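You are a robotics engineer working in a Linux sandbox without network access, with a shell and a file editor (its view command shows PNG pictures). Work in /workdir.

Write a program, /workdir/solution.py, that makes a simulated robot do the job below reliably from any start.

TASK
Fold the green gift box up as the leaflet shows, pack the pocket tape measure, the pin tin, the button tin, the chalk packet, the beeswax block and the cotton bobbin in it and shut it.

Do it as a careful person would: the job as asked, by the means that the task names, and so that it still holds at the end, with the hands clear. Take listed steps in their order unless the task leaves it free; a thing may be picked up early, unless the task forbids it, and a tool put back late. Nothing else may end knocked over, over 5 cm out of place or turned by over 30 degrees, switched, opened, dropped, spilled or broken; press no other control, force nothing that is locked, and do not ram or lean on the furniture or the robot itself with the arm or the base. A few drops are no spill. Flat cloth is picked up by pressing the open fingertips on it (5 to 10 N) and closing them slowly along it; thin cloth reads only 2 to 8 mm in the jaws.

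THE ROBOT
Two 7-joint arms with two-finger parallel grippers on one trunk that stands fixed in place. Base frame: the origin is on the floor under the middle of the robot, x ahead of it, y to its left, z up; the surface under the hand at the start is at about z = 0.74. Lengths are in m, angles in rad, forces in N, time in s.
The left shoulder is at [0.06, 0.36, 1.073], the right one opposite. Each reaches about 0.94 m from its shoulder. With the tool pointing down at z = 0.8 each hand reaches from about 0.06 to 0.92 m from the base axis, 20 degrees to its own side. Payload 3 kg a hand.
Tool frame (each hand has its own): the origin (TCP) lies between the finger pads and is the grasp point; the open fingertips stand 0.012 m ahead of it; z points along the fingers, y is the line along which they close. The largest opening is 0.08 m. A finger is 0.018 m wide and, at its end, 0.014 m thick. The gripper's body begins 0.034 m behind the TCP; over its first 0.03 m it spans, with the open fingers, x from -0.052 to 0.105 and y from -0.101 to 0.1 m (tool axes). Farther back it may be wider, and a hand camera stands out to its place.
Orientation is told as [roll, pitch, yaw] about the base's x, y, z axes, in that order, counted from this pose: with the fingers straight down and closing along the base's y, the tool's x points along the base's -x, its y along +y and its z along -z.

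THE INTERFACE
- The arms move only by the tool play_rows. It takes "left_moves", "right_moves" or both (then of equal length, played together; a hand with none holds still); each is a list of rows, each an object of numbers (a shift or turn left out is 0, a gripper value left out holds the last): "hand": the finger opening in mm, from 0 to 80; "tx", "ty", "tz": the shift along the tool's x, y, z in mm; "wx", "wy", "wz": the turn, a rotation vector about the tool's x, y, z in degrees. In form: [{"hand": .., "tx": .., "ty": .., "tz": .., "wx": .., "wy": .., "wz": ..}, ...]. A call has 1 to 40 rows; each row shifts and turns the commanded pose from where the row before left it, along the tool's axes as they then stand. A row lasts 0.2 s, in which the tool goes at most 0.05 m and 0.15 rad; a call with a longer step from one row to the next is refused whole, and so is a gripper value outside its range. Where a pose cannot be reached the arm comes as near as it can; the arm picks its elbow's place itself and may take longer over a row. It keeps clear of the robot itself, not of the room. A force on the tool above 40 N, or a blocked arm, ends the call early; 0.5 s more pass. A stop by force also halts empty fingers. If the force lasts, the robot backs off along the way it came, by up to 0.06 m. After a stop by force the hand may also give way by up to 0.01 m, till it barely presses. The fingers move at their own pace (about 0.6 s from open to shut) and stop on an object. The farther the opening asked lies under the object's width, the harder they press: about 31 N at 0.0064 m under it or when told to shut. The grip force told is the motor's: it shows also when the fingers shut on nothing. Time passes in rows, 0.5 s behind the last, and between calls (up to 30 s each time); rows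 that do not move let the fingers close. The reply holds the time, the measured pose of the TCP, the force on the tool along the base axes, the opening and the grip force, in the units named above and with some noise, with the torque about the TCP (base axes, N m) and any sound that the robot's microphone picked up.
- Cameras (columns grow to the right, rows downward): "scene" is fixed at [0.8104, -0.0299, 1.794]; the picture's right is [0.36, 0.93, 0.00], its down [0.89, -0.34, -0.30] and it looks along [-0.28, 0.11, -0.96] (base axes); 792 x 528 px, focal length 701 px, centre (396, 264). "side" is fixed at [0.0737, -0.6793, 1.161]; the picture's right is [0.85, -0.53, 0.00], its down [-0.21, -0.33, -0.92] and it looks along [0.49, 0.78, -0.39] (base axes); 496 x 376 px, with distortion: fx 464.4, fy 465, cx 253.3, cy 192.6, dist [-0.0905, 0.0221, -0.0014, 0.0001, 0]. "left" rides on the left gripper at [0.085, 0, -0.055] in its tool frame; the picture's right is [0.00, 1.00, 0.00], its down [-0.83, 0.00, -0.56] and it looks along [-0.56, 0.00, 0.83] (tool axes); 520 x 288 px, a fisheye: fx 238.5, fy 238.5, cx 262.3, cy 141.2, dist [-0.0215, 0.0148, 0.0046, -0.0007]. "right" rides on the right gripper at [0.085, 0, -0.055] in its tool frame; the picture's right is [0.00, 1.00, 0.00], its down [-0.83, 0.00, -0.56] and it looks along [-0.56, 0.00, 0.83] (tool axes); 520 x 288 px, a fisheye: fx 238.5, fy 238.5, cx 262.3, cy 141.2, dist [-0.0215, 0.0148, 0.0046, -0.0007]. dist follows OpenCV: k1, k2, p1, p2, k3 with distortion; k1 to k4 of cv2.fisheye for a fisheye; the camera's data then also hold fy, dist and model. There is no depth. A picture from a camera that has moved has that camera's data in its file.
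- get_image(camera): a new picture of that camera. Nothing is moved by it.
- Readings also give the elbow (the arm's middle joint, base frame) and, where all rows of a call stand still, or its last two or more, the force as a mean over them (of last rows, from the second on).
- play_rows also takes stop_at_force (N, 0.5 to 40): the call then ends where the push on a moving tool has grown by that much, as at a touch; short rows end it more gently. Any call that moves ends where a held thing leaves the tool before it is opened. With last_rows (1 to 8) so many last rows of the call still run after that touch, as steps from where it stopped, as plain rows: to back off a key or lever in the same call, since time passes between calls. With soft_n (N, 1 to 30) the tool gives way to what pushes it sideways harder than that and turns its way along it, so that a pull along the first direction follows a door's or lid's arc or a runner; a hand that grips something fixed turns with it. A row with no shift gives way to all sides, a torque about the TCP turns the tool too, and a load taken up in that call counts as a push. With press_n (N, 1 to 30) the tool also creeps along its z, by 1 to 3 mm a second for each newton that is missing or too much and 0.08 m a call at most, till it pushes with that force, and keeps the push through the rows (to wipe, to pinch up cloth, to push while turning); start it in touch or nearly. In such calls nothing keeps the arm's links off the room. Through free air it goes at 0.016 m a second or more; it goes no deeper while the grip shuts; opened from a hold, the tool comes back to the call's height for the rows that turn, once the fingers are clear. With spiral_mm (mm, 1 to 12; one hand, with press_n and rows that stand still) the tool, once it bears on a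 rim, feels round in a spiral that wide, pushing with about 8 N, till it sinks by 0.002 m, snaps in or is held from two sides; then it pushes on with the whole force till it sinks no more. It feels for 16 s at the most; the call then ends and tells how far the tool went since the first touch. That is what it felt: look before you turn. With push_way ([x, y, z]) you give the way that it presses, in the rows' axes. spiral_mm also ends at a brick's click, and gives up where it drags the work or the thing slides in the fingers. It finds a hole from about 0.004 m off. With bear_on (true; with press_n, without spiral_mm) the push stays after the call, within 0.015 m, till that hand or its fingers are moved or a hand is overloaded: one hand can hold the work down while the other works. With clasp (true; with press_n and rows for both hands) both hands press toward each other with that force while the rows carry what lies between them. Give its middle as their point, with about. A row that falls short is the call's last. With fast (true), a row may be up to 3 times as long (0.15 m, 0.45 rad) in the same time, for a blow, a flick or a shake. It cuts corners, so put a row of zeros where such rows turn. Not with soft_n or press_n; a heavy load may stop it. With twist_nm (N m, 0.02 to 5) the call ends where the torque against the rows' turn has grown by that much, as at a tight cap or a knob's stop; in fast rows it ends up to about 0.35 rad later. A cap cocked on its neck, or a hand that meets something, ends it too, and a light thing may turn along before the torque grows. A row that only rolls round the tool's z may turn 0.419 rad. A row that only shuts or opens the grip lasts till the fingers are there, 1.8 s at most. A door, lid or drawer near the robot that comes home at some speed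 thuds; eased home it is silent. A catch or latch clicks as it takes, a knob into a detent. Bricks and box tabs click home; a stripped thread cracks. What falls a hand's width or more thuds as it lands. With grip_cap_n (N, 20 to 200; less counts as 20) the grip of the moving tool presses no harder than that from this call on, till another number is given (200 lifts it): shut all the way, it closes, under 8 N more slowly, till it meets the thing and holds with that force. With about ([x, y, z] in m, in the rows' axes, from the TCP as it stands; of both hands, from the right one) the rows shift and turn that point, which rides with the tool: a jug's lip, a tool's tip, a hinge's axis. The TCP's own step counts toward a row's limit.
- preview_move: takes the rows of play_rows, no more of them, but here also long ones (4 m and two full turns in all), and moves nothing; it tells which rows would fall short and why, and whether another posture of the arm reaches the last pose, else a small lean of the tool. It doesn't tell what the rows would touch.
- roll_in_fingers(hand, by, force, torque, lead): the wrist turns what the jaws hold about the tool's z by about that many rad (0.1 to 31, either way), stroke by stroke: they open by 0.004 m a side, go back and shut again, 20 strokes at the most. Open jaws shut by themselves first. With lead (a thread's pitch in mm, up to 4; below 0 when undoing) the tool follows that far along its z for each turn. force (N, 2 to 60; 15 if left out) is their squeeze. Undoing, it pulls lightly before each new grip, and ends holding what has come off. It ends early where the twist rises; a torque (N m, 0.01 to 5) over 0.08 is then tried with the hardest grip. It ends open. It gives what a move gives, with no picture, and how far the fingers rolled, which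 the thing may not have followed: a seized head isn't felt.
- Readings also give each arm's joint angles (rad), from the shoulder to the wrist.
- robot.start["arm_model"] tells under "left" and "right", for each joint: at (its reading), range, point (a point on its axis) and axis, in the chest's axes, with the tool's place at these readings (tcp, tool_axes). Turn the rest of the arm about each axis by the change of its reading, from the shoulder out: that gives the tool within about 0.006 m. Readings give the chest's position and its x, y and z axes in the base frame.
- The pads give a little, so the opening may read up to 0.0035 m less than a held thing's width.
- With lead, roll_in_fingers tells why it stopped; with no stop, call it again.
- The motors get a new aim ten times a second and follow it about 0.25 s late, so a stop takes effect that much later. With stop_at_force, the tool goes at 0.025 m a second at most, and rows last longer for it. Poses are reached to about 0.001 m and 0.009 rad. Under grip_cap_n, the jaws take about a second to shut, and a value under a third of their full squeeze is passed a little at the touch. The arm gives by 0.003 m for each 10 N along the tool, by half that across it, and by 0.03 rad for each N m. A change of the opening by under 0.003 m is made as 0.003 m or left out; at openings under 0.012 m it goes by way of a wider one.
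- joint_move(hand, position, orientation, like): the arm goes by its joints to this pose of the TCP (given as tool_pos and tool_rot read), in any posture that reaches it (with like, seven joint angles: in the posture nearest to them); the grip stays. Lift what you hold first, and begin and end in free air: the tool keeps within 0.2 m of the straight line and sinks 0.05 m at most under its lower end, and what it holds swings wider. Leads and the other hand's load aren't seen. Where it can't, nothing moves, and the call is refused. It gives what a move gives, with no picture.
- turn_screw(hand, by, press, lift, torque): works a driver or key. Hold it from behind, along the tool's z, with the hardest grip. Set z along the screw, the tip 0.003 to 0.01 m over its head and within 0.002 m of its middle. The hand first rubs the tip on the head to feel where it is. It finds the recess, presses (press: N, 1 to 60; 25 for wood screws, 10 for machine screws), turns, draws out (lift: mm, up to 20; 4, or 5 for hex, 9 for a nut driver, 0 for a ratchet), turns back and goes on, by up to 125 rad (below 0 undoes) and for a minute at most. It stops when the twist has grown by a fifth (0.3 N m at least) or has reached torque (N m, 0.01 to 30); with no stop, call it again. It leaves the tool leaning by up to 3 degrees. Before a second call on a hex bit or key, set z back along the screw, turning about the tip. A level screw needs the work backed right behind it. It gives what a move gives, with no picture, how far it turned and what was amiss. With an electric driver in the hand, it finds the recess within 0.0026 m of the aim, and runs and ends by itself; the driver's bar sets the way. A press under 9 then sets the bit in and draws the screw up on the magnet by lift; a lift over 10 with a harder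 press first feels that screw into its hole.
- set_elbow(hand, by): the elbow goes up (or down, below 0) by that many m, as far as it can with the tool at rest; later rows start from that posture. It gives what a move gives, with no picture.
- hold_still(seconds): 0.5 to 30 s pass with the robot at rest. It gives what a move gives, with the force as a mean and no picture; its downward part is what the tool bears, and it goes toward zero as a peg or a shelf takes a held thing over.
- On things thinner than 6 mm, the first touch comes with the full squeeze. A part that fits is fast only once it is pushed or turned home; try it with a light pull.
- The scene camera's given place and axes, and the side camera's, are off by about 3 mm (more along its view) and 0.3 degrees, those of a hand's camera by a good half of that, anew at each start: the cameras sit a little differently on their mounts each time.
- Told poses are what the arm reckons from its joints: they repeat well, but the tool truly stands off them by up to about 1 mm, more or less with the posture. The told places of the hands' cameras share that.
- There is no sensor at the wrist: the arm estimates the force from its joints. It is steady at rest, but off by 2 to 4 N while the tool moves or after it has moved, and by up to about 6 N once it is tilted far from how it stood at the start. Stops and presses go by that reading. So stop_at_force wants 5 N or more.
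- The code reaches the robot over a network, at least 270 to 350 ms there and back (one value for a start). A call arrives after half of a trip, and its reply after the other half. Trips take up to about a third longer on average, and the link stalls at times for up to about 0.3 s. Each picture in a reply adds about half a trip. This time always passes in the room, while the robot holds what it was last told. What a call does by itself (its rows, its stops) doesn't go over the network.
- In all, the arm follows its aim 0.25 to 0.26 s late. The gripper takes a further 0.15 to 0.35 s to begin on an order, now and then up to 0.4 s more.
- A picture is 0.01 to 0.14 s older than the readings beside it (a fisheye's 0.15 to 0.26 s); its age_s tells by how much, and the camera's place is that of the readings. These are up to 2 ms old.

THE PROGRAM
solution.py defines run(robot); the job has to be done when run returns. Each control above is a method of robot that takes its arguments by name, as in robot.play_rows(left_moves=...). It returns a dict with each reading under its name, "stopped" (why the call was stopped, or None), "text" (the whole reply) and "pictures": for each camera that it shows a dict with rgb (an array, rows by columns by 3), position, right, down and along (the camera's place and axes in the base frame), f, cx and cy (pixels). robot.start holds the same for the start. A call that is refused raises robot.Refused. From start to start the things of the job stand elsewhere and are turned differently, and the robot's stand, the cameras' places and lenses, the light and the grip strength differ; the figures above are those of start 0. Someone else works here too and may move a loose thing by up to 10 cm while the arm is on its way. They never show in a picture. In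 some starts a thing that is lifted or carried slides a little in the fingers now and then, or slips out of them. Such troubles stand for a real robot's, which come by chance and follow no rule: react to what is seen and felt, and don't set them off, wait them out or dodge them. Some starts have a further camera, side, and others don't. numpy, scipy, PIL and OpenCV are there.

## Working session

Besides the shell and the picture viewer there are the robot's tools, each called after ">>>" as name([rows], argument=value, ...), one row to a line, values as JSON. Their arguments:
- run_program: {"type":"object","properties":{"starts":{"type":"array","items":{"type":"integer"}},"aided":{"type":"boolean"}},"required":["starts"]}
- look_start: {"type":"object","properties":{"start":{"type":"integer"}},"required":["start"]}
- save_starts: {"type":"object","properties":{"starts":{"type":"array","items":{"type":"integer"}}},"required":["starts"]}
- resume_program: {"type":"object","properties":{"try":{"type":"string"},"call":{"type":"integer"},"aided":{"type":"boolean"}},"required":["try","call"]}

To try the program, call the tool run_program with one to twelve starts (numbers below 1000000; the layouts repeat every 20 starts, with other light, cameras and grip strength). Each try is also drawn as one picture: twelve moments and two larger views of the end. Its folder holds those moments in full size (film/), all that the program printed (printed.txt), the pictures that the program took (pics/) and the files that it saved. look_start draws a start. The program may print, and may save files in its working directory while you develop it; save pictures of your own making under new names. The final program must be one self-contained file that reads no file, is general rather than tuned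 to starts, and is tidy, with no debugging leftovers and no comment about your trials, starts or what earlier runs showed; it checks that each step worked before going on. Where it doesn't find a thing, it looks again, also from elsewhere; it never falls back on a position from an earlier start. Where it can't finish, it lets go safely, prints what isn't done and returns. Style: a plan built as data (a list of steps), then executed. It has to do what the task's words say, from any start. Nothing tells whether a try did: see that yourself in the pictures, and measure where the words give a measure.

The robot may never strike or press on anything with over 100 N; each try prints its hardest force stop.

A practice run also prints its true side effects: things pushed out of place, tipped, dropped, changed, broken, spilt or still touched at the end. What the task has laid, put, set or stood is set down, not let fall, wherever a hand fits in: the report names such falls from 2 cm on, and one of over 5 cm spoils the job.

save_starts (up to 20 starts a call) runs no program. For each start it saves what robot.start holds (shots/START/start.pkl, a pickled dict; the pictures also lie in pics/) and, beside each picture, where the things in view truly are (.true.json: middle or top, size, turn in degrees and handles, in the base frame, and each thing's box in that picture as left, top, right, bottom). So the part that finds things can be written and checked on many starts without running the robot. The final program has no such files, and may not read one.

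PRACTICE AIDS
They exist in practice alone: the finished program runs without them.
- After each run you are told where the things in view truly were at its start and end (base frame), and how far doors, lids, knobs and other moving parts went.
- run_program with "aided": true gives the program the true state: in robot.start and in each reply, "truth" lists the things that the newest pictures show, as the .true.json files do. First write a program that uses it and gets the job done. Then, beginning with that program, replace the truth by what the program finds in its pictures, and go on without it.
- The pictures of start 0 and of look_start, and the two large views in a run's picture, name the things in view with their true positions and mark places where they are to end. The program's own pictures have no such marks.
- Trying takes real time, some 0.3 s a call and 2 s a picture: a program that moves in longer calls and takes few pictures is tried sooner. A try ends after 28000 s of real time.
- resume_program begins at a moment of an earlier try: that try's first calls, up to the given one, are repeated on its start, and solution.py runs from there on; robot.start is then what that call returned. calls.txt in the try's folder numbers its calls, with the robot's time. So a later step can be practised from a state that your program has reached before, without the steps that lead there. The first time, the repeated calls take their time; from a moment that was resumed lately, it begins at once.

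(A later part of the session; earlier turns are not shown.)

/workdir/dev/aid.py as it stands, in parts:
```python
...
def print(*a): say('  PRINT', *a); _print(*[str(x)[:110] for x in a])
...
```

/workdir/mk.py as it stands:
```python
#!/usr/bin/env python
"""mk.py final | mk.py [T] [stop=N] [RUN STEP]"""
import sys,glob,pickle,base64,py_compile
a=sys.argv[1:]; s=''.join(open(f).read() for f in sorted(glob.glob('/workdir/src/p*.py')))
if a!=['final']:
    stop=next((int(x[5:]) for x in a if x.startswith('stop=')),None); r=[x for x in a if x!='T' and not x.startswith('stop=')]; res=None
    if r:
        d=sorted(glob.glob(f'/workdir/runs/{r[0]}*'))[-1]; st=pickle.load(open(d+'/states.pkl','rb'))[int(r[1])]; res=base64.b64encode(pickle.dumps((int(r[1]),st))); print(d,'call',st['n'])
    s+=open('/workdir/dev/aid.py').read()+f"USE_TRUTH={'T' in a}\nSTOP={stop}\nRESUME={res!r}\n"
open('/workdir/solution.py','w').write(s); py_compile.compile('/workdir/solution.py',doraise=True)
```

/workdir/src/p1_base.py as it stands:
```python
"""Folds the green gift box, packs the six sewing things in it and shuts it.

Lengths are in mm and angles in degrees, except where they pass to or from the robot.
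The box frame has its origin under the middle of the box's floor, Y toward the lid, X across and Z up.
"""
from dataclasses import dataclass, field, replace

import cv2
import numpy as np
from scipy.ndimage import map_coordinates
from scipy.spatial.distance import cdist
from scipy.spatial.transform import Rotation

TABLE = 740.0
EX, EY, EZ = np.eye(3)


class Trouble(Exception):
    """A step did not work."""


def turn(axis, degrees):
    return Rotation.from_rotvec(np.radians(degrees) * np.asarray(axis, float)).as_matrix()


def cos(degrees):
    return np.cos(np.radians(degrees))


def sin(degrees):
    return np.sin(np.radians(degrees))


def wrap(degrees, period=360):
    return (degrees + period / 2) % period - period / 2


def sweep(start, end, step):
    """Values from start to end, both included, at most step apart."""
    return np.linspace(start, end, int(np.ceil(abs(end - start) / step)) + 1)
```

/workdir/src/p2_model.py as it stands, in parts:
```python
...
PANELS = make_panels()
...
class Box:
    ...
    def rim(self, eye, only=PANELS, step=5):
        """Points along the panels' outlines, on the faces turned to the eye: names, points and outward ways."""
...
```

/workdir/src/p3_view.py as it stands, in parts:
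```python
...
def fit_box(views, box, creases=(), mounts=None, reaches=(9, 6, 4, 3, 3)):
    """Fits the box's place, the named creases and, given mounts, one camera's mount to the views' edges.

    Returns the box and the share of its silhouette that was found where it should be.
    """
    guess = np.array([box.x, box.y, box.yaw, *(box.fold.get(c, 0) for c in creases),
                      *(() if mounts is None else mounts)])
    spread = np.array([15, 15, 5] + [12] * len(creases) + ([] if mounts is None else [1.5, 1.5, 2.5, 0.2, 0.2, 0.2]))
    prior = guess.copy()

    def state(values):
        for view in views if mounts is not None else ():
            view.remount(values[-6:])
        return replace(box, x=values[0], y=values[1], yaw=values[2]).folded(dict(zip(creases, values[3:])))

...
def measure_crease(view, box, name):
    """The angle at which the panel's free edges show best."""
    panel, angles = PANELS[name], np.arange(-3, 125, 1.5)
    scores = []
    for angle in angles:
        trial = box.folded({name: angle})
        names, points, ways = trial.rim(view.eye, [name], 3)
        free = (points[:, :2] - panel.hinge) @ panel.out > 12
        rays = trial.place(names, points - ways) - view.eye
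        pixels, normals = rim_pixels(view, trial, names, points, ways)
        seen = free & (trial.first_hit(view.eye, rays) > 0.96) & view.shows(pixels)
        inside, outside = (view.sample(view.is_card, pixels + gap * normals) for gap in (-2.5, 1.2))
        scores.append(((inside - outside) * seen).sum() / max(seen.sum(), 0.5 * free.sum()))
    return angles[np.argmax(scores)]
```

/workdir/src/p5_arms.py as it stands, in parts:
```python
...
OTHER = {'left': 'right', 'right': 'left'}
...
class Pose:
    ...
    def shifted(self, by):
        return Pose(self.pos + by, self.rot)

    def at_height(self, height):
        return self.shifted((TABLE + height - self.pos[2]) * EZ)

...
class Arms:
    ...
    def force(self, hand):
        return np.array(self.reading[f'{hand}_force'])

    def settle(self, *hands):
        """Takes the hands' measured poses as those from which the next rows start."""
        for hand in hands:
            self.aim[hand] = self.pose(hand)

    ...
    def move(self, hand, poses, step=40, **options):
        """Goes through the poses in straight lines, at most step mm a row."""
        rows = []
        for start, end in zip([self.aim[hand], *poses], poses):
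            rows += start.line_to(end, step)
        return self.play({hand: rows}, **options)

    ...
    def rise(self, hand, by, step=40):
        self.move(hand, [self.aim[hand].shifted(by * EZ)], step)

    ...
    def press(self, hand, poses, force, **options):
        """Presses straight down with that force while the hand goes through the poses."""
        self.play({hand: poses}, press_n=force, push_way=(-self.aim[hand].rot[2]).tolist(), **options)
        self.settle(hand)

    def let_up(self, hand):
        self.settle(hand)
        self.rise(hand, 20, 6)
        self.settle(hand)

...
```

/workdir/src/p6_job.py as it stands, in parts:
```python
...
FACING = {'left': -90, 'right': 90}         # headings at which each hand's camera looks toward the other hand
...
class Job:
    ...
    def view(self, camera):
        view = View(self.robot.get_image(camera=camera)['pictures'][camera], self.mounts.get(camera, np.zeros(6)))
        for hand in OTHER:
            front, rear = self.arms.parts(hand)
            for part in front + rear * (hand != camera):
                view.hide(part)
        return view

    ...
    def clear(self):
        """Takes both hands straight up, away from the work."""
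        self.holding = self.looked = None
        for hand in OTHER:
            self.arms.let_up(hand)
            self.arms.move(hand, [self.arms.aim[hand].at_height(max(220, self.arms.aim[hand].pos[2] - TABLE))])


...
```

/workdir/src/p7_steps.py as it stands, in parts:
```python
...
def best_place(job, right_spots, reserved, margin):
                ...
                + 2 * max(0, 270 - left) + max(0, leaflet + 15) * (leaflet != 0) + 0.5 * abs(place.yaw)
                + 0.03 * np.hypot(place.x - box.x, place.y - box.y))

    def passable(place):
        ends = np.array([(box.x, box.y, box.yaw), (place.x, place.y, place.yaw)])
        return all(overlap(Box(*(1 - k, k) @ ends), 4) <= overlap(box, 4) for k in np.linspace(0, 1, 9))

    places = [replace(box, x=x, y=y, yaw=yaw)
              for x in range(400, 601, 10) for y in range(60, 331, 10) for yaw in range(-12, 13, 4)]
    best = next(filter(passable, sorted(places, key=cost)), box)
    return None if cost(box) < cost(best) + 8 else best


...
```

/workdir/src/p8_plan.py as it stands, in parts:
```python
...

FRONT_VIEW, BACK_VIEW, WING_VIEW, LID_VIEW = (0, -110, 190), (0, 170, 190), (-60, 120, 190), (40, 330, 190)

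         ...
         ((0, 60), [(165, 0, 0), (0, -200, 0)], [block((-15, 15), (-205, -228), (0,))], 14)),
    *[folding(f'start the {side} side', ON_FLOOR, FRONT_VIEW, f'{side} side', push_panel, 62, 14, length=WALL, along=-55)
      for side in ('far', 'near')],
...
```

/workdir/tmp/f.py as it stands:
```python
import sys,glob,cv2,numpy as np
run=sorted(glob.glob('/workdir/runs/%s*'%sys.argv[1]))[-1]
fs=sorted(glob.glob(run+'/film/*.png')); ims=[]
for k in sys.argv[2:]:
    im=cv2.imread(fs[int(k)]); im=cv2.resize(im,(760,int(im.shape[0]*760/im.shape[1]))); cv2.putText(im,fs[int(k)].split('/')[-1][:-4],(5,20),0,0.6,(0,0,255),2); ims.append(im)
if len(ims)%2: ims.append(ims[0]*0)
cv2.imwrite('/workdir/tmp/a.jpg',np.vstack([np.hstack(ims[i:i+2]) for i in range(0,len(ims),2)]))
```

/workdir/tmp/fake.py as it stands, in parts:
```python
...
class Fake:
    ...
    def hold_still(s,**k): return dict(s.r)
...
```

>>> run_program(starts=[11,13,17], aided=true)

```text
start 11: the program ran to its end; ended at 82 s after 38 calls; force stops 1, the hardest at 40 N; side effects: gift box is still touched; picture: runs/062_start11/film.png
truly, at the start (base frame, m): green gift box middle [0.501, 0.095, 0.741], turned 2.0 degrees; pocket tape measure middle [0.587, -0.342, 0.749], turned -22.0 degrees; green gift box inside top [0.501, 0.097, 0.743], turned 2.0 degrees; pin tin middle [0.53, -0.19, 0.748], turned 149.0 degrees; button tin middle [0.464, -0.265, 0.749], turned -102.0 degrees; chalk packet middle [0.452, -0.161, 0.748], turned 87.0 degrees; beeswax block middle [0.666, -0.098, 0.749], turned 93.0 degrees; cotton bobbin middle [0.708, -0.276, 0.749], turned 39.0 degrees; green gift box right back ear middle [0.614, 0.205, 0.741], turned to 0.0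 degrees (shut 90.0, open 0.0); green gift box right side middle [0.618, 0.099, 0.741], turned to 0.0 degrees (shut 90.0, open 0.0); green gift box back wall middle [0.497, 0.202, 0.741], turned to -0.0 degrees (shut 90.0, open 0.0); green gift box right lid wing middle [0.6, 0.31, 0.741], turned to 0.0 degrees (shut 90.0, open 0.0); green gift box right front ear middle [0.621, -0.008, 0.741], turned to -0.0 degrees (shut 90.0, open 0.0); green gift box lid middle [0.494, 0.304, 0.741], turned to 0.0 degrees (shut 90.0, open 0.0); green gift box front wall middle [0.504, -0.011, 0.741], turned to -0.0 degrees (shut 90.0, open 0.0); green gift box wall top middle [0.505, -0.04, 0.741], turned to -0.0 degrees (shut 90.0, open 0.0)
truly, at the end (base frame, m): green gift box middle [0.5, 0.096, 0.741], turned 1.0 degrees; pocket tape measure middle [0.587, -0.342, 0.749], turned -22.0 degrees; green gift box inside top [0.5, 0.097, 0.743], turned 1.0 degrees; pin tin middle [0.53, -0.19, 0.748], turned 149.0 degrees; button tin middle [0.464, -0.265, 0.749], turned -102.0 degrees; chalk packet middle [0.452, -0.161, 0.748], turned 87.0 degrees; beeswax block middle [0.666, -0.098, 0.749], turned 93.0 degrees; cotton bobbin middle [0.708, -0.276, 0.749], turned 39.0 degrees; green gift box back wall middle [0.498, 0.202, 0.742], turned to 0.0 degrees (shut 90.0, open 0.0); green gift box right side middle [0.613, 0.098, 0.754], turned to 31.0 degrees (shut 90.0, open 0.0); green gift box left side middle [0.384, 0.093, 0.742], turned to 0.0 degrees (shut 90.0, open 0.0); green gift box right back ear middle [0.611, 0.204, 0.754], turned to 0.0 degrees (shut 90.0, open 0.0); green gift box left back ear middle [0.382, 0.2, 0.742], turned to 0.0 degrees (shut 90.0, open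 0.0); green gift box front wall middle [0.502, -0.011, 0.742], turned to 0.0 degrees (shut 90.0, open 0.0); green gift box lid middle [0.496, 0.304, 0.742], turned to -0.0 degrees (shut 90.0, open 0.0); green gift box wall top middle [0.503, -0.04, 0.742], turned to 0.0 degrees (shut 90.0, open 0.0)
truly, parts that move: green gift box right back ear turns from 90 (shut) to 0 (open) degrees: 0 at the start, 0 to 0 on the way, 0 at the end; green gift box right side turns from 90 (shut) to 0 (open) degrees: 0 at the start, 0 to 59.6 on the way, 31 at the end; green gift box back wall turns from 90 (shut) to 0 (open) degrees: -0 at the start, -0 to -0 on the way, 0 at the end; green gift box right lid wing turns from 90 (shut) to 0 (open) degrees: 0 at the start, 0 to 0 on the way, 0 at the end; green gift box right front ear turns from 90 (shut) to 0 (open) degrees: -0 at the start, -0 to -0 on the way, -0 at the end; green gift box lid turns from 90 (shut) to 0 (open) degrees: 0 at the start, 0 to 0 on the way, -0 at the end; green gift box front wall turns from 90 (shut) to 0 (open) degrees: -0 at the start, -0 to -0 on the way, 0 at the end; green gift box wall top turns from 90 (shut) to 0 (open) degrees: -0 at the start, -0 to -0 on the way, 0 at the end
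start the near side: a pose is out of reach
Not done from 3 start the near side

start 13: the program crashed; ended at 60 s after 25 calls; force stops 0; side effects: none; picture: runs/062_start13/film.png
truly, at the start (base frame, m): green gift box middle [0.602, 0.271, 0.741], turned 30.0 degrees; pocket tape measure middle [0.636, -0.077, 0.749], turned 81.0 degrees; green gift box inside top [0.601, 0.272, 0.743], turned 30.0 degrees; pin tin middle [0.776, -0.123, 0.748], turned 25.0 degrees; button tin middle [0.561, -0.007, 0.749], turned 72.0 degrees; chalk packet middle [0.719, 0.041, 0.748], turned -55.0 degrees; beeswax block middle [0.819, -0.048, 0.749], turned 16.0 degrees; cotton bobbin middle [0.691, -0.16, 0.749], turned -66.0 degrees; green gift box left side middle [0.501, 0.212, 0.741], turned to 0.0 degrees (shut 90.0, open 0.0); green gift box left back ear middle [0.448, 0.304, 0.741], turned to 0.0 degrees (shut 90.0, open 0.0); green gift box back wall middle [0.548, 0.363, 0.741], turned to -0.0 degrees (shut 90.0, open 0.0); green gift box left front ear middle [0.555, 0.119, 0.741], turned to -0.0 degrees (shut 90.0, open 0.0); green gift box left lid wing middle [0.403, 0.4, 0.741], turned to 0.0 degrees (shut 90.0, open 0.0); green gift box front wall middle [0.656, 0.179, 0.741], turned to -0.0 degrees (shut 90.0, open 0.0); green gift box lid middle [0.497, 0.451, 0.741], turned to -0.0 degrees (shut 90.0, open 0.0); green gift box wall top middle [0.67, 0.154, 0.741], turned to -0.0 degrees (shut 90.0, open 0.0)
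truly, at the end (base frame, m): green gift box middle [0.554, 0.257, 0.742], turned 19.0 degrees; pocket tape measure middle [0.636, -0.077, 0.749], turned 81.0 degrees; green gift box inside top [0.553, 0.259, 0.743], turned 19.0 degrees; pin tin middle [0.776, -0.123, 0.748], turned 25.0 degrees; button tin middle [0.561, -0.007, 0.749], turned 72.0 degrees; chalk packet middle [0.719, 0.041, 0.748], turned -55.0 degrees; beeswax block middle [0.819, -0.048, 0.749], turned 16.0 degrees; cotton bobbin middle [0.691, -0.16, 0.749], turned -66.0 degrees; green gift box back wall middle [0.519, 0.358, 0.741], turned to -0.0 degrees (shut 90.0, open 0.0); green gift box inner wall middle [0.607, 0.103, 0.742], turned to -0.0 degrees (shut 90.0, open 0.0); green gift box right front ear middle [0.699, 0.194, 0.742], turned to 0.0 degrees (shut 90.0, open 0.0); green gift box wall top middle [0.598, 0.13, 0.742], turned to -0.0 degrees (shut 90.0, open 0.0); green gift box front wall middle [0.589, 0.157, 0.742], turned to 0.0 degrees (shut 90.0, open 0.0); green gift box right back ear middle [0.629, 0.396, 0.742], turned to 0.0 degrees (shut 90.0, open 0.0); green gift box lid middle [0.486, 0.454, 0.741], turned to 0.0 degrees (shut 90.0, open 0.0); green gift box right lid wing middle [0.585, 0.492, 0.742], turned to 0.0 degrees (shut 90.0, open 0.0)
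truly, parts that move: green gift box left side turns from 90 (shut) to 0 (open) degrees: 0 at the start, 0 to 0 on the way, 0 at the end; green gift box left back ear turns from 90 (shut) to 0 (open) degrees: 0 at the start, 0 to 0 on the way, 0 at the end; green gift box back wall turns from 90 (shut) to 0 (open) degrees: -0 at the start, -0 to -0 on the way, -0 at the end; green gift box left front ear turns from 90 (shut) to 0 (open) degrees: -0 at the start, -0 to -0 on the way, 0 at the end; green gift box left lid wing turns from 90 (shut) to 0 (open) degrees: 0 at the start, 0 to 0 on the way, 0 at the end; green gift box front wall turns from 90 (shut) to 0 (open) degrees: -0 at the start, -0 to -0 on the way, 0 at the end; green gift box lid turns from 90 (shut) to 0 (open) degrees: -0 at the start, -0 to -0 on the way, 0 at the end; green gift box wall top turns from 90 (shut) to 0 (open) degrees: -0 at the start, -0 to -0 on the way, -0 at the end
Traceback (most recent call last):
  File "solution.py", line 1312, in run
    try: carry_out(job, step)
         ~~~~~~~~~^^^^^^^^^^^
  File "solution.py", line 1294, in carry_out
    return _carry(job, step, tries)
  File "solution.py", line 1214, in carry_out
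    return step.action(job, *step.arguments, **step.options)
           ~~~~~~~~~~~^^^^^^^^^^^^^^^^^^^^^^^^^^^^^^^^^^^^^^
  File "solution.py", line 802, in make_room
    job.look('left')
    ~~~~~~~~^^^^^^^^
  File "solution.py", line 1270, in look
    try: v = _look(job, hand, *changed)
             ~~~~~^^^^^^^^^^^^^^^^^^^^^
  File "solution.py", line 652, in look
    box, share = fit_box([view], box, [name for name in box.fold if name not in FIXED])
                 ~~~~~~~^^^^^^^^^^^^^^^^^^^^^^^^^^^^^^^^^^^^^^^^^^^^^^^^^^^^^^^^^^^^^^^
  File "solution.py", line 315, in fit_box
    guess += step
numpy._core._exceptions._UFuncOutputCastingError: Cannot cast ufunc 'add' output from dtype('float64') to dtype('int64') with casting rule 'same_kind'

start 17: the program crashed; ended at 92 s after 42 calls; force stops 1, the hardest at 40 N; side effects: none; picture: runs/062_start17/film.png
truly, at the start (base frame, m): green gift box middle [0.465, 0.271, 0.741], turned -9.0 degrees; pocket tape measure middle [0.713, -0.113, 0.749], turned -101.0 degrees; green gift box inside top [0.465, 0.273, 0.743], turned -9.0 degrees; pin tin middle [0.597, 0.062, 0.748], turned -83.0 degrees; button tin middle [0.535, -0.146, 0.749], turned -107.0 degrees; chalk packet middle [0.636, -0.05, 0.748], turned -146.0 degrees; beeswax block middle [0.721, 0.155, 0.749], turned -69.0 degrees; cotton bobbin middle [0.683, 0.024, 0.749], turned 108.0 degrees; green gift box back wall middle [0.481, 0.377, 0.741], turned to -0.0 degrees (shut 90.0, open 0.0); green gift box left side middle [0.349, 0.288, 0.741], turned to -0.0 degrees (shut 90.0, open 0.0); green gift box front wall middle [0.449, 0.165, 0.741], turned to -0.0 degrees (shut 90.0, open 0.0); green gift box right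 side middle [0.58, 0.254, 0.741], turned to 0.0 degrees (shut 90.0, open 0.0); green gift box wall top middle [0.445, 0.137, 0.741], turned to -0.0 degrees (shut 90.0, open 0.0); green gift box left back ear middle [0.365, 0.393, 0.741], turned to 0.0 degrees (shut 90.0, open 0.0); green gift box right back ear middle [0.596, 0.359, 0.741], turned to 0.0 degrees (shut 90.0, open 0.0); green gift box left front ear middle [0.333, 0.182, 0.741], turned to -0.0 degrees (shut 90.0, open 0.0)
truly, at the end (base frame, m): green gift box middle [0.455, 0.256, 0.742], turned -8.0 degrees; pocket tape measure middle [0.713, -0.113, 0.749], turned -101.0 degrees; green gift box inside top [0.456, 0.258, 0.743], turned -8.0 degrees; pin tin middle [0.597, 0.062, 0.748], turned -83.0 degrees; button tin middle [0.535, -0.146, 0.749], turned -107.0 degrees; chalk packet middle [0.636, -0.05, 0.748], turned -146.0 degrees; beeswax block middle [0.721, 0.155, 0.749], turned -69.0 degrees; cotton bobbin middle [0.683, 0.024, 0.749], turned 108.0 degrees; green gift box inner wall middle [0.432, 0.095, 0.742], turned to 0.0 degrees (shut 90.0, open 0.0); green gift box wall top middle [0.436, 0.122, 0.742], turned to 0.0 degrees (shut 90.0, open 0.0); green gift box front wall middle [0.44, 0.15, 0.742], turned to 0.0 degrees (shut 90.0, open 0.0); green gift box back wall middle [0.471, 0.362, 0.742], turned to -0.0 degrees (shut 90.0, open 0.0); green gift box lid middle [0.485, 0.462, 0.741], turned to 0.0 degrees (shut 90.0, open 0.0); green gift box right front ear middle [0.555, 0.133, 0.742], turned to 0.0 degrees (shut 90.0, open 0.0); green gift box left front ear middle [0.325, 0.166, 0.742], turned to -0.0 degrees (shut 90.0, open 0.0); green gift box left back ear middle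 [0.355, 0.378, 0.742], turned to 0.1 degrees (shut 90.0, open 0.0)
truly, parts that move: green gift box back wall turns from 90 (shut) to 0 (open) degrees: -0 at the start, -0 to -0 on the way, -0 at the end; green gift box left side turns from 90 (shut) to 0 (open) degrees: -0 at the start, -0 to -0 on the way, 0 at the end; green gift box front wall turns from 90 (shut) to 0 (open) degrees: -0 at the start, -0 to -0 on the way, 0 at the end; green gift box right side turns from 90 (shut) to 0 (open) degrees: 0 at the start, 0 to 0 on the way, 0 at the end; green gift box wall top turns from 90 (shut) to 0 (open) degrees: -0 at the start, -0 to -0 on the way, 0 at the end; green gift box left back ear turns from 90 (shut) to 0 (open) degrees: 0 at the start, 0 to 0.1 on the way, 0.1 at the end; green gift box right back ear turns from 90 (shut) to 0 (open) degrees: 0 at the start, 0 to 0 on the way, 0 at the end; green gift box left front ear turns from 90 (shut) to 0 (open) degrees: -0 at the start, -0 to -0 on the way, -0 at the end
slide the blank within reach: stopped in row 2 (left hand): the force on the tool passed its limit at 40 N (th
Traceback (most recent call last):
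  File "solution.py", line 1312, in run
    try: carry_out(job, step)
         ~~~~~~~~~^^^^^^^^^^^
  File "solution.py", line 1294, in carry_out
    return _carry(job, step, tries)
  File "solution.py", line 1214, in carry_out
    return step.action(job, *step.arguments, **step.options)
           ~~~~~~~~~~~^^^^^^^^^^^^^^^^^^^^^^^^^^^^^^^^^^^^^^
  File "solution.py", line 802, in make_room
    job.look('left')
    ~~~~~~~~^^^^^^^^
  File "solution.py", line 1270, in look
    try: v = _look(job, hand, *changed)
             ~~~~~^^^^^^^^^^^^^^^^^^^^^
  File "solution.py", line 652, in look
    box, share = fit_box([view], box, [name for name in box.fold if name not in FIXED])
                 ~~~~~~~^^^^^^^^^^^^^^^^^^^^^^^^^^^^^^^^^^^^^^^^^^^^^^^^^^^^^^^^^^^^^^^
  File "solution.py", line 315, in fit_box
    guess += step
numpy._core._exceptions._UFuncOutputCastingError: Cannot cast ufunc 'add' output from dtype('float64') to dtype('int64') with casting rule 'same_kind'
```

```bash
cd /workdir; for s in 11 13 17; do echo "== $s"; cut -c1-260 runs/062_start$s/log.txt; done
```

```text
== 11
0 find the blank and the things call 0 t0 None
1 slide the blank within reach call 18 t34 501,97,2
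  look 21 l []  d-0.8,2.1,-0.4 
2 start the far side call 21 t41 500,97,2
  look 24 l []  d0.0,2.0,-0.1 
  look 28 r ['fs']  d-0.9,2.5,0.5 fs56/0
  look 36 r ['fs']  d0.2,2.1,0.3 fs30/31
3 start the near side call 36 t78 500,97,1
  ! 37  right hand out of reach, approached as far as the arm can: row 3 (row 3: the arm would meet the other arm; short by 0.037 m and 0.07 rad)
  PRINT start the near side: a pose is out of reach
  ! 38 stopped in row 2 (left hand): the force on the tool passed its limit at 40 N (the readings are from after the stop); the commanded pose is now the mea
  PRINT Not done from 3 start the near side
== 13
0 find the blank and the things call 0 t0 None
1 slide the blank within reach call 16 t34 601,271,30
  look 19 l []  d-0.3,1.0,0.3 
== 17
0 find the blank and the things call 0 t0 None
1 slide the blank within reach call 24 t50 465,271,-9
  look 27 l []  d0.0,0.8,0.4 
  ! 29 stopped in row 2 (left hand): the force on the tool passed its limit at 40 N (the readings are from after the stop); the commanded pose is now the mea
  PRINT slide the blank within reach: stopped in row 2 (left hand): the force on the tool passed its limit at 40 N (the readings are from after the stop); the commanded pose is now the measured one
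  look 36 l []  d0.1,0.8,0.3 
```

```bash
cd /workdir; sed -n 26,32p runs/062_start17/calls.txt; sed -n 22,26p runs/062_start11/calls.txt; tail -3 runs/062_start11/calls.txt; cat > solution.py <<'E'
import numpy as np
def run(robot):
    r=robot.start
    print(r['text'][:1400].replace('\n',' | '))
    r=robot.hold_still(seconds=1); print(r['left_force'],r['left_tool_pos'])
E
python tmp/f.py 062_start11 10 11
```

```text
26 58.5 s play_rows
27 58.9 s get_image
28 64.0 s play_rows
29 65.2 s play_rows
30 66.8 s play_rows
31 68.7 s play_rows
32 70.4 s play_rows
22 43.9 s play_rows
23 45.9 s play_rows
24 46.2 s get_image
25 48.9 s play_rows
26 51.2 s play_rows
36 78.5 s get_image
37 81.1 s play_rows
38 82.2 s play_rows
```

>>> resume_program(try="062_start11", call=37)

```text
start 11: the program ran to its end; ended at 83 s after 1 calls; force stops 0; side effects: gift box is still touched; picture: runs/063_start11/film.png
truly, at the start (base frame, m): green gift box middle [0.501, 0.095, 0.741], turned 2.0 degrees; pocket tape measure middle [0.587, -0.342, 0.749], turned -22.0 degrees; green gift box inside top [0.501, 0.097, 0.743], turned 2.0 degrees; pin tin middle [0.53, -0.19, 0.748], turned 149.0 degrees; button tin middle [0.464, -0.265, 0.749], turned -102.0 degrees; chalk packet middle [0.452, -0.161, 0.748], turned 87.0 degrees; beeswax block middle [0.666, -0.098, 0.749], turned 93.0 degrees; cotton bobbin middle [0.708, -0.276, 0.749], turned 39.0 degrees; green gift box right back ear middle [0.614, 0.205, 0.741], turned to 0.0 degrees (shut 90.0, open 0.0); green gift box right side middle [0.618, 0.099, 0.741], turned to 0.0 degrees (shut 90.0, open 0.0); green gift box back wall middle [0.497, 0.202, 0.741], turned to -0.0 degrees (shut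 90.0, open 0.0); green gift box right lid wing middle [0.6, 0.31, 0.741], turned to 0.0 degrees (shut 90.0, open 0.0); green gift box right front ear middle [0.621, -0.008, 0.741], turned to -0.0 degrees (shut 90.0, open 0.0); green gift box lid middle [0.494, 0.304, 0.741], turned to 0.0 degrees (shut 90.0, open 0.0); green gift box front wall middle [0.504, -0.011, 0.741], turned to -0.0 degrees (shut 90.0, open 0.0); green gift box wall top middle [0.505, -0.04, 0.741], turned to -0.0 degrees (shut 90.0, open 0.0)
truly, at the end (base frame, m): green gift box middle [0.501, 0.095, 0.741], turned 1.0 degrees; pocket tape measure middle [0.587, -0.342, 0.749], turned -22.0 degrees; green gift box inside top [0.501, 0.097, 0.743], turned 1.0 degrees; pin tin middle [0.53, -0.19, 0.748], turned 149.0 degrees; button tin middle [0.464, -0.265, 0.749], turned -102.0 degrees; chalk packet middle [0.452, -0.161, 0.748], turned 87.0 degrees; beeswax block middle [0.666, -0.098, 0.749], turned 93.0 degrees; cotton bobbin middle [0.708, -0.276, 0.749], turned 39.0 degrees; green gift box back wall middle [0.499, 0.202, 0.742], turned to 0.0 degrees (shut 90.0, open 0.0); green gift box right side middle [0.614, 0.097, 0.754], turned to 31.0 degrees (shut 90.0, open 0.0); green gift box left side middle [0.384, 0.093, 0.742], turned to 0.0 degrees (shut 90.0, open 0.0); green gift box right back ear middle [0.612, 0.204, 0.754], turned to 0.0 degrees (shut 90.0, open 0.0); green gift box left back ear middle [0.382, 0.199, 0.742], turned to 0.0 degrees (shut 90.0, open 0.0); green gift box front wall middle [0.503, -0.012, 0.742], turned to -0.0 degrees (shut 90.0, open 0.0); green gift box lid middle [0.497, 0.303, 0.742], turned to -0.0 degrees (shut 90.0, open 0.0); green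 gift box wall top middle [0.503, -0.04, 0.742], turned to 0.0 degrees (shut 90.0, open 0.0)
truly, parts that move: green gift box right back ear turns from 90 (shut) to 0 (open) degrees: 0 at the start, 0 to 0 on the way, 0 at the end; green gift box right side turns from 90 (shut) to 0 (open) degrees: 0 at the start, 0 to 59.6 on the way, 31 at the end; green gift box back wall turns from 90 (shut) to 0 (open) degrees: -0 at the start, -0 to -0 on the way, 0 at the end; green gift box right lid wing turns from 90 (shut) to 0 (open) degrees: 0 at the start, 0 to 0 on the way, 0 at the end; green gift box right front ear turns from 90 (shut) to 0 (open) degrees: -0 at the start, -0 to -0 on the way, -0 at the end; green gift box lid turns from 90 (shut) to 0 (open) degrees: 0 at the start, 0 to 0 on the way, -0 at the end; green gift box front wall turns from 90 (shut) to 0 (open) degrees: -0 at the start, -0 to -0 on the way, -0 at the end; green gift box wall top turns from 90 (shut) to 0 (open) degrees: -0 at the start, -0 to -0 on the way, 0 at the end
time: 81.1 | left_tool_pos: [0.4996, 0.1414, 0.7569] | left_tool_rot: [0.0, -0.314, -1.548] | left_force: [-5.5, -1.4, 27.2] | left_still pressing with: 28 | left_wrist_torque: [0.19, 0.21, -0.28] | left_grip_width: 0.0799 | left_grasp_force: 0.0 | left_joint angles: [0.234, 0.51, 0.251, 2.374, 0.899, 0.202, -1.981] | left_elbow: [0.2731, 0.2879, 1.31] | right_tool_pos: [0.4713, -0.0037, 0.9178] | right_tool_rot: [-0.007, -0.061, 1.614] | right_force: [-1.7, 0.4, -1.1] | right_wrist_torque: [-0.34, -0.05, 0.11] | right_grip_width: 0.0 | right_grasp_force: 16.9 | right_joint angles: [-0.155, 0.3, 0.857, 2.257, -0.295, 0.665, -0.709] | right_elbow: [0.213, -0.3211, 1.359] | right hand out of reach, approached as far as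 the arm can: row 3 (row 3: the arm would meet the other arm; short by 0.037 m and 0.07 rad) | right joints allow a turn about the tool's z of: [0.0, -0.175] | chest position: [-0.0006, -0.0001, 1.0729] | chest axes: [[1.0, 0.0, 0.0006], [0.0, 1.0, 0.0001], [-0.0006, -0.0001, 1.0]]
[-4.9, -1.5, 26.6] [0.4997, 0.1414, 0.7569]
```

View /workdir/tmp/a.jpg

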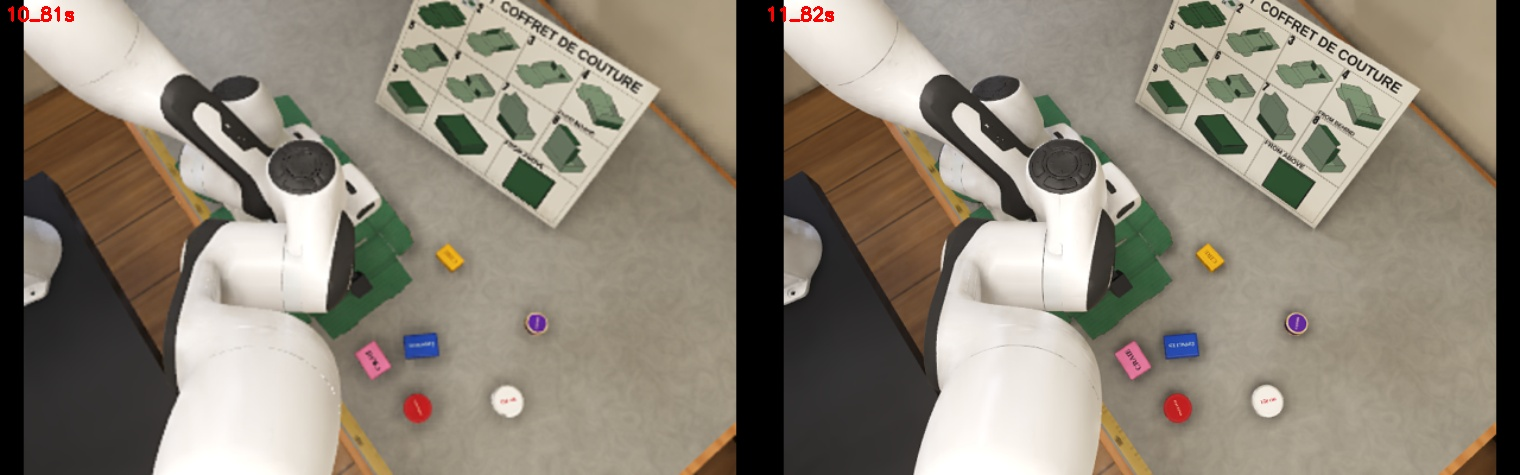

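```bash
cd /workdir; cat src/p1_base.py src/p5_arms.py > solution.py; cat >> solution.py <<'E'
def run(robot):
    a=Arms(robot); h='left'
    def p(t): print(t,[l.replace('left_','') for l in a.reading['text'].split('\n') if ('left' in l or 'stop' in l) and 'torque' not in l and 'gr' not in l])
    p('start')
    try:
        if a.force(h)[2]>15: a.let_up(h)
        else: a.press(h,[replace(a.aim[h],opening=80)]*6,14)
    except Trouble: pass
    p('after')
E
sed -i 's/^@dataclass\nclass Pose/&/' solution.py; python -m py_compile solution.py
```

```text
(no output)
```

>>> resume_program(try="062_start17", call=28)

```text
start 17: the program ran to its end; ended at 66 s after 1 calls; force stops 0; side effects: gift box is still touched; gift box back is still touched; picture: runs/064_start17/film.png
truly, at the start (base frame, m): green gift box middle [0.465, 0.271, 0.741], turned -9.0 degrees; pocket tape measure middle [0.713, -0.113, 0.749], turned -101.0 degrees; green gift box inside top [0.465, 0.273, 0.743], turned -9.0 degrees; pin tin middle [0.597, 0.062, 0.748], turned -83.0 degrees; button tin middle [0.535, -0.146, 0.749], turned -107.0 degrees; chalk packet middle [0.636, -0.05, 0.748], turned -146.0 degrees; beeswax block middle [0.721, 0.155, 0.749], turned -69.0 degrees; cotton bobbin middle [0.683, 0.024, 0.749], turned 108.0 degrees; green gift box back wall middle [0.481, 0.377, 0.741], turned to -0.0 degrees (shut 90.0, open 0.0); green gift box left side middle [0.349, 0.288, 0.741], turned to -0.0 degrees (shut 90.0, open 0.0); green gift box front wall middle [0.449, 0.165, 0.741], turned to -0.0 degrees (shut 90.0, open 0.0); green gift box right side middle [0.58, 0.254, 0.741], turned to 0.0 degrees (shut 90.0, open 0.0); green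 gift box wall top middle [0.445, 0.137, 0.741], turned to -0.0 degrees (shut 90.0, open 0.0); green gift box left back ear middle [0.365, 0.393, 0.741], turned to 0.0 degrees (shut 90.0, open 0.0); green gift box right back ear middle [0.596, 0.359, 0.741], turned to 0.0 degrees (shut 90.0, open 0.0); green gift box left front ear middle [0.333, 0.182, 0.741], turned to -0.0 degrees (shut 90.0, open 0.0)
truly, at the end (base frame, m): green gift box middle [0.465, 0.271, 0.741], turned -9.0 degrees; pocket tape measure middle [0.713, -0.113, 0.749], turned -101.0 degrees; green gift box inside top [0.465, 0.273, 0.743], turned -9.0 degrees; pin tin middle [0.597, 0.062, 0.748], turned -83.0 degrees; button tin middle [0.535, -0.146, 0.749], turned -107.0 degrees; chalk packet middle [0.636, -0.05, 0.748], turned -146.0 degrees; beeswax block middle [0.721, 0.155, 0.749], turned -69.0 degrees; cotton bobbin middle [0.683, 0.024, 0.749], turned 108.0 degrees; green gift box back wall middle [0.481, 0.377, 0.741], turned to 0.0 degrees (shut 90.0, open 0.0); green gift box left back ear middle [0.366, 0.393, 0.742], turned to 0.0 degrees (shut 90.0, open 0.0); green gift box right back ear middle [0.596, 0.359, 0.741], turned to 0.0 degrees (shut 90.0, open 0.0); green gift box left side middle [0.349, 0.288, 0.742], turned to 0.0 degrees (shut 90.0, open 0.0); green gift box right side middle [0.58, 0.254, 0.741], turned to 0.0 degrees (shut 90.0, open 0.0); green gift box lid middle [0.496, 0.477, 0.741], turned to 0.0 degrees (shut 90.0, open 0.0); green gift box front wall middle [0.449, 0.165, 0.742], turned to -0.0 degrees (shut 90.0, open 0.0); green gift box left lid wing middle [0.391, 0.496, 0.741], turned to 0.0 degrees (shut 90.0, open 0.0)
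truly, parts that move: green gift box back wall turns from 90 (shut) to 0 (open) degrees: -0 at the start, -0 to -0 on the way, 0 at the end; green gift box left side turns from 90 (shut) to 0 (open) degrees: -0 at the start, -0 to -0 on the way, 0 at the end; green gift box front wall turns from 90 (shut) to 0 (open) degrees: -0 at the start, -0 to -0 on the way, -0 at the end; green gift box right side turns from 90 (shut) to 0 (open) degrees: 0 at the start, 0 to 0 on the way, 0 at the end; green gift box wall top turns from 90 (shut) to 0 (open) degrees: -0 at the start, -0 to -0 on the way, -0 at the end; green gift box left back ear turns from 90 (shut) to 0 (open) degrees: 0 at the start, 0 to 0 on the way, 0 at the end; green gift box right back ear turns from 90 (shut) to 0 (open) degrees: 0 at the start, 0 to 0 on the way, 0 at the end; green gift box left front ear turns from 90 (shut) to 0 (open) degrees: -0 at the start, -0 to -0 on the way, -0 at the end
start ['tool_pos: [0.4737, 0.3313, 0.7564]', 'tool_rot: [0.002, -0.002, -0.783]', 'force: [-1.0, -0.1, -1.4]', 'joint angles: [0.126, 0.391, -0.035, 2.625, 0.098, 0.124, -0.785]', 'elbow: [0.255, 0.338, 1.334]', "left joints allow a turn about the tool's z of: [3.84, -3.665]"]
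after ['tool_pos: [0.4739, 0.3313, 0.7551]', 'tool_rot: [0.0, -0.002, -0.783]', 'force: [-6.1, 1.1, 15.0]', 'mean force: [-5.56, 1.0, 13.32]', 'joint angles: [0.117, 0.396, -0.028, 2.621, 0.098, 0.124, -0.791]', 'elbow: [0.2568, 0.339, 1.3331]', "left joints allow a turn about the tool's z of: [3.84, -3.665]"]
```

>>> resume_program(try="062_start11", call=37)

```text
start 11: the program ran to its end; ended at 82 s after 1 calls; force stops 1, the hardest at 40 N; side effects: gift box is still touched; picture: runs/065_start11/film.png
truly, at the start (base frame, m): green gift box middle [0.501, 0.095, 0.741], turned 2.0 degrees; pocket tape measure middle [0.587, -0.342, 0.749], turned -22.0 degrees; green gift box inside top [0.501, 0.097, 0.743], turned 2.0 degrees; pin tin middle [0.53, -0.19, 0.748], turned 149.0 degrees; button tin middle [0.464, -0.265, 0.749], turned -102.0 degrees; chalk packet middle [0.452, -0.161, 0.748], turned 87.0 degrees; beeswax block middle [0.666, -0.098, 0.749], turned 93.0 degrees; cotton bobbin middle [0.708, -0.276, 0.749], turned 39.0 degrees; green gift box right back ear middle [0.614, 0.205, 0.741], turned to 0.0 degrees (shut 90.0, open 0.0); green gift box right side middle [0.618, 0.099, 0.741], turned to 0.0 degrees (shut 90.0, open 0.0); green gift box back wall middle [0.497, 0.202, 0.741], turned to -0.0 degrees (shut 90.0, open 0.0); green gift box right lid wing middle [0.6, 0.31, 0.741], turned to 0.0 degrees (shut 90.0, open 0.0); green gift box right front ear middle [0.621, -0.008, 0.741], turned to -0.0 degrees (shut 90.0, open 0.0); green gift box lid middle [0.494, 0.304, 0.741], turned to 0.0 degrees (shut 90.0, open 0.0); green gift box front wall middle [0.504, -0.011, 0.741], turned to -0.0 degrees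 (shut 90.0, open 0.0); green gift box wall top middle [0.505, -0.04, 0.741], turned to -0.0 degrees (shut 90.0, open 0.0)
truly, at the end (base frame, m): green gift box middle [0.5, 0.096, 0.741], turned 1.0 degrees; pocket tape measure middle [0.587, -0.342, 0.749], turned -22.0 degrees; green gift box inside top [0.5, 0.097, 0.743], turned 1.0 degrees; pin tin middle [0.53, -0.19, 0.748], turned 149.0 degrees; button tin middle [0.464, -0.265, 0.749], turned -102.0 degrees; chalk packet middle [0.452, -0.161, 0.748], turned 87.0 degrees; beeswax block middle [0.666, -0.098, 0.749], turned 93.0 degrees; cotton bobbin middle [0.708, -0.276, 0.749], turned 39.0 degrees; green gift box back wall middle [0.498, 0.202, 0.742], turned to 0.0 degrees (shut 90.0, open 0.0); green gift box right side middle [0.613, 0.098, 0.754], turned to 31.0 degrees (shut 90.0, open 0.0); green gift box left side middle [0.384, 0.093, 0.742], turned to 0.0 degrees (shut 90.0, open 0.0); green gift box right back ear middle [0.611, 0.204, 0.754], turned to 0.0 degrees (shut 90.0, open 0.0); green gift box left back ear middle [0.382, 0.2, 0.742], turned to 0.0 degrees (shut 90.0, open 0.0); green gift box front wall middle [0.502, -0.011, 0.742], turned to 0.0 degrees (shut 90.0, open 0.0); green gift box lid middle [0.496, 0.304, 0.742], turned to -0.0 degrees (shut 90.0, open 0.0); green gift box wall top middle [0.503, -0.04, 0.742], turned to 0.0 degrees (shut 90.0, open 0.0)
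truly, parts that move: green gift box right back ear turns from 90 (shut) to 0 (open) degrees: 0 at the start, 0 to 0 on the way, 0 at the end; green gift box right side turns from 90 (shut) to 0 (open) degrees: 0 at the start, 0 to 31 on the way, 31 at the end; green gift box back wall turns from 90 (shut) to 0 (open) degrees: -0 at the start, -0 to -0 on the way, 0 at the end; green gift box right lid wing turns from 90 (shut) to 0 (open) degrees: 0 at the start, 0 to 0 on the way, 0 at the end; green gift box right front ear turns from 90 (shut) to 0 (open) degrees: -0 at the start, -0 to -0 on the way, -0 at the end; green gift box lid turns from 90 (shut) to 0 (open) degrees: 0 at the start, 0 to 0 on the way, -0 at the end; green gift box front wall turns from 90 (shut) to 0 (open) degrees: -0 at the start, -0 to -0 on the way, 0 at the end; green gift box wall top turns from 90 (shut) to 0 (open) degrees: -0 at the start, -0 to -0 on the way, 0 at the end
start ['tool_pos: [0.4996, 0.1414, 0.7569]', 'tool_rot: [0.0, -0.314, -1.548]', 'force: [-5.5, -1.4, 27.2]', 'still pressing with: 28', 'joint angles: [0.234, 0.51, 0.251, 2.374, 0.899, 0.202, -1.981]', 'elbow: [0.2731, 0.2879, 1.31]']
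after ['tool_pos: [0.4992, 0.1421, 0.7571]', 'tool_rot: [0.0, -0.311, -1.553]', 'force: [0.4, -1.4, -0.3]', 'joint angles: [0.237, 0.506, 0.246, 2.377, 0.888, 0.204, -1.974]', 'elbow: [0.272, 0.2879, 1.3101]', "left joints allow a turn about the tool's z of: [3.142, -0.349]", 'stops so far: 1, the hardest at 40 N', 'stopped in row 2 (left hand): the force on the tool passed its limit at 40 N (the readings are from after the stop); the commanded pose is now the measured one']
```

```bash
cd /workdir; python - <<'E'
def sub(f,*pairs):
    s=open(f).read()
    for a,b in zip(pairs[::2],pairs[1::2]):
        assert a in s,a
        s=s.replace(a,b)
    open(f,'w').write(s)
open('tmp/ed.py','w').write('''def sub(f,*pairs):
    f='/workdir/src/'+f+'.py' if '/' not in f else f
    s=open(f).read()
    for a,b in zip(pairs[::2],pairs[1::2]):
        assert a in s,a
        s=s.replace(a,b)
    open(f,'w').write(s)
''')
sub('src/p3_view.py',"*(() if mounts is None else mounts)])","*(() if mounts is None else mounts)], float)",
"""    panel, angles = PANELS[name], np.arange(-3, 125, 1.5)
    scores = []
""","""    panel, angles = PANELS[name], np.arange(-2, 125, 2)
    moving, scores = [name], []
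    for other, child in PANELS.items():
        moving += [other] * (child.parent in moving)
""","trial.rim(view.eye, [name], 3)","trial.rim(view.eye, moving, 4)")
sub('src/p5_arms.py',"""        self.settle(hand)
        self.rise(hand, 20, 6)
        self.settle(hand)
""","""        \"\"\"Eases off what the hand bears on. A stop on the way has taken the push off, too.\"\"\"
        height = self.pose(hand).pos[2]
        for _ in range(3):
            self.settle(hand)
            with suppress(Trouble):
                self.rise(hand, 20, 6)
            if self.pose(hand).pos[2] > height + 8:
                break
        self.settle(hand)
""")
sub('src/p1_base.py',"from dataclasses","from contextlib import suppress\nfrom dataclasses")
sub('src/p6_job.py',"""        for hand in OTHER:
            self.arms.let_up(hand)
            self.arms.move(hand, [self.arms.aim[hand].at_height(max(220, self.arms.aim[hand].pos[2] - TABLE))])
""","""        for hand in sorted(OTHER, key=lambda hand: -self.arms.pose(hand).pos[2]):
            self.arms.let_up(hand)
            pose = self.arms.aim[hand]
            above = pose.at_height(max(200, pose.pos[2] - TABLE))
            with suppress(Trouble):
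                self.arms.move(hand, [above, above.shifted(-100 * np.sign(FACING[hand]) * EY)])
""",'"""Takes both hands straight up, away from the work."""','"""Takes both hands straight up and then apart."""')
sub('src/p8_plan.py',"(0, -110, 190), (0, 170, 190)","(0, -90, 190), (0, 170, 190)","ON_FLOOR, FRONT_VIEW","ON_FLOOR, (0, -170, 180)")
sub('src/p7_steps.py',"for x in range(400, 601, 10) for y in range(60, 331, 10) for yaw in range(-12, 13, 4)]","for x in range(400, 601, 10) for y in range(60, 331, 10) for yaw in range(-12, 13, 6)]")
E
./mk.py T
```

```text
(no output)
```

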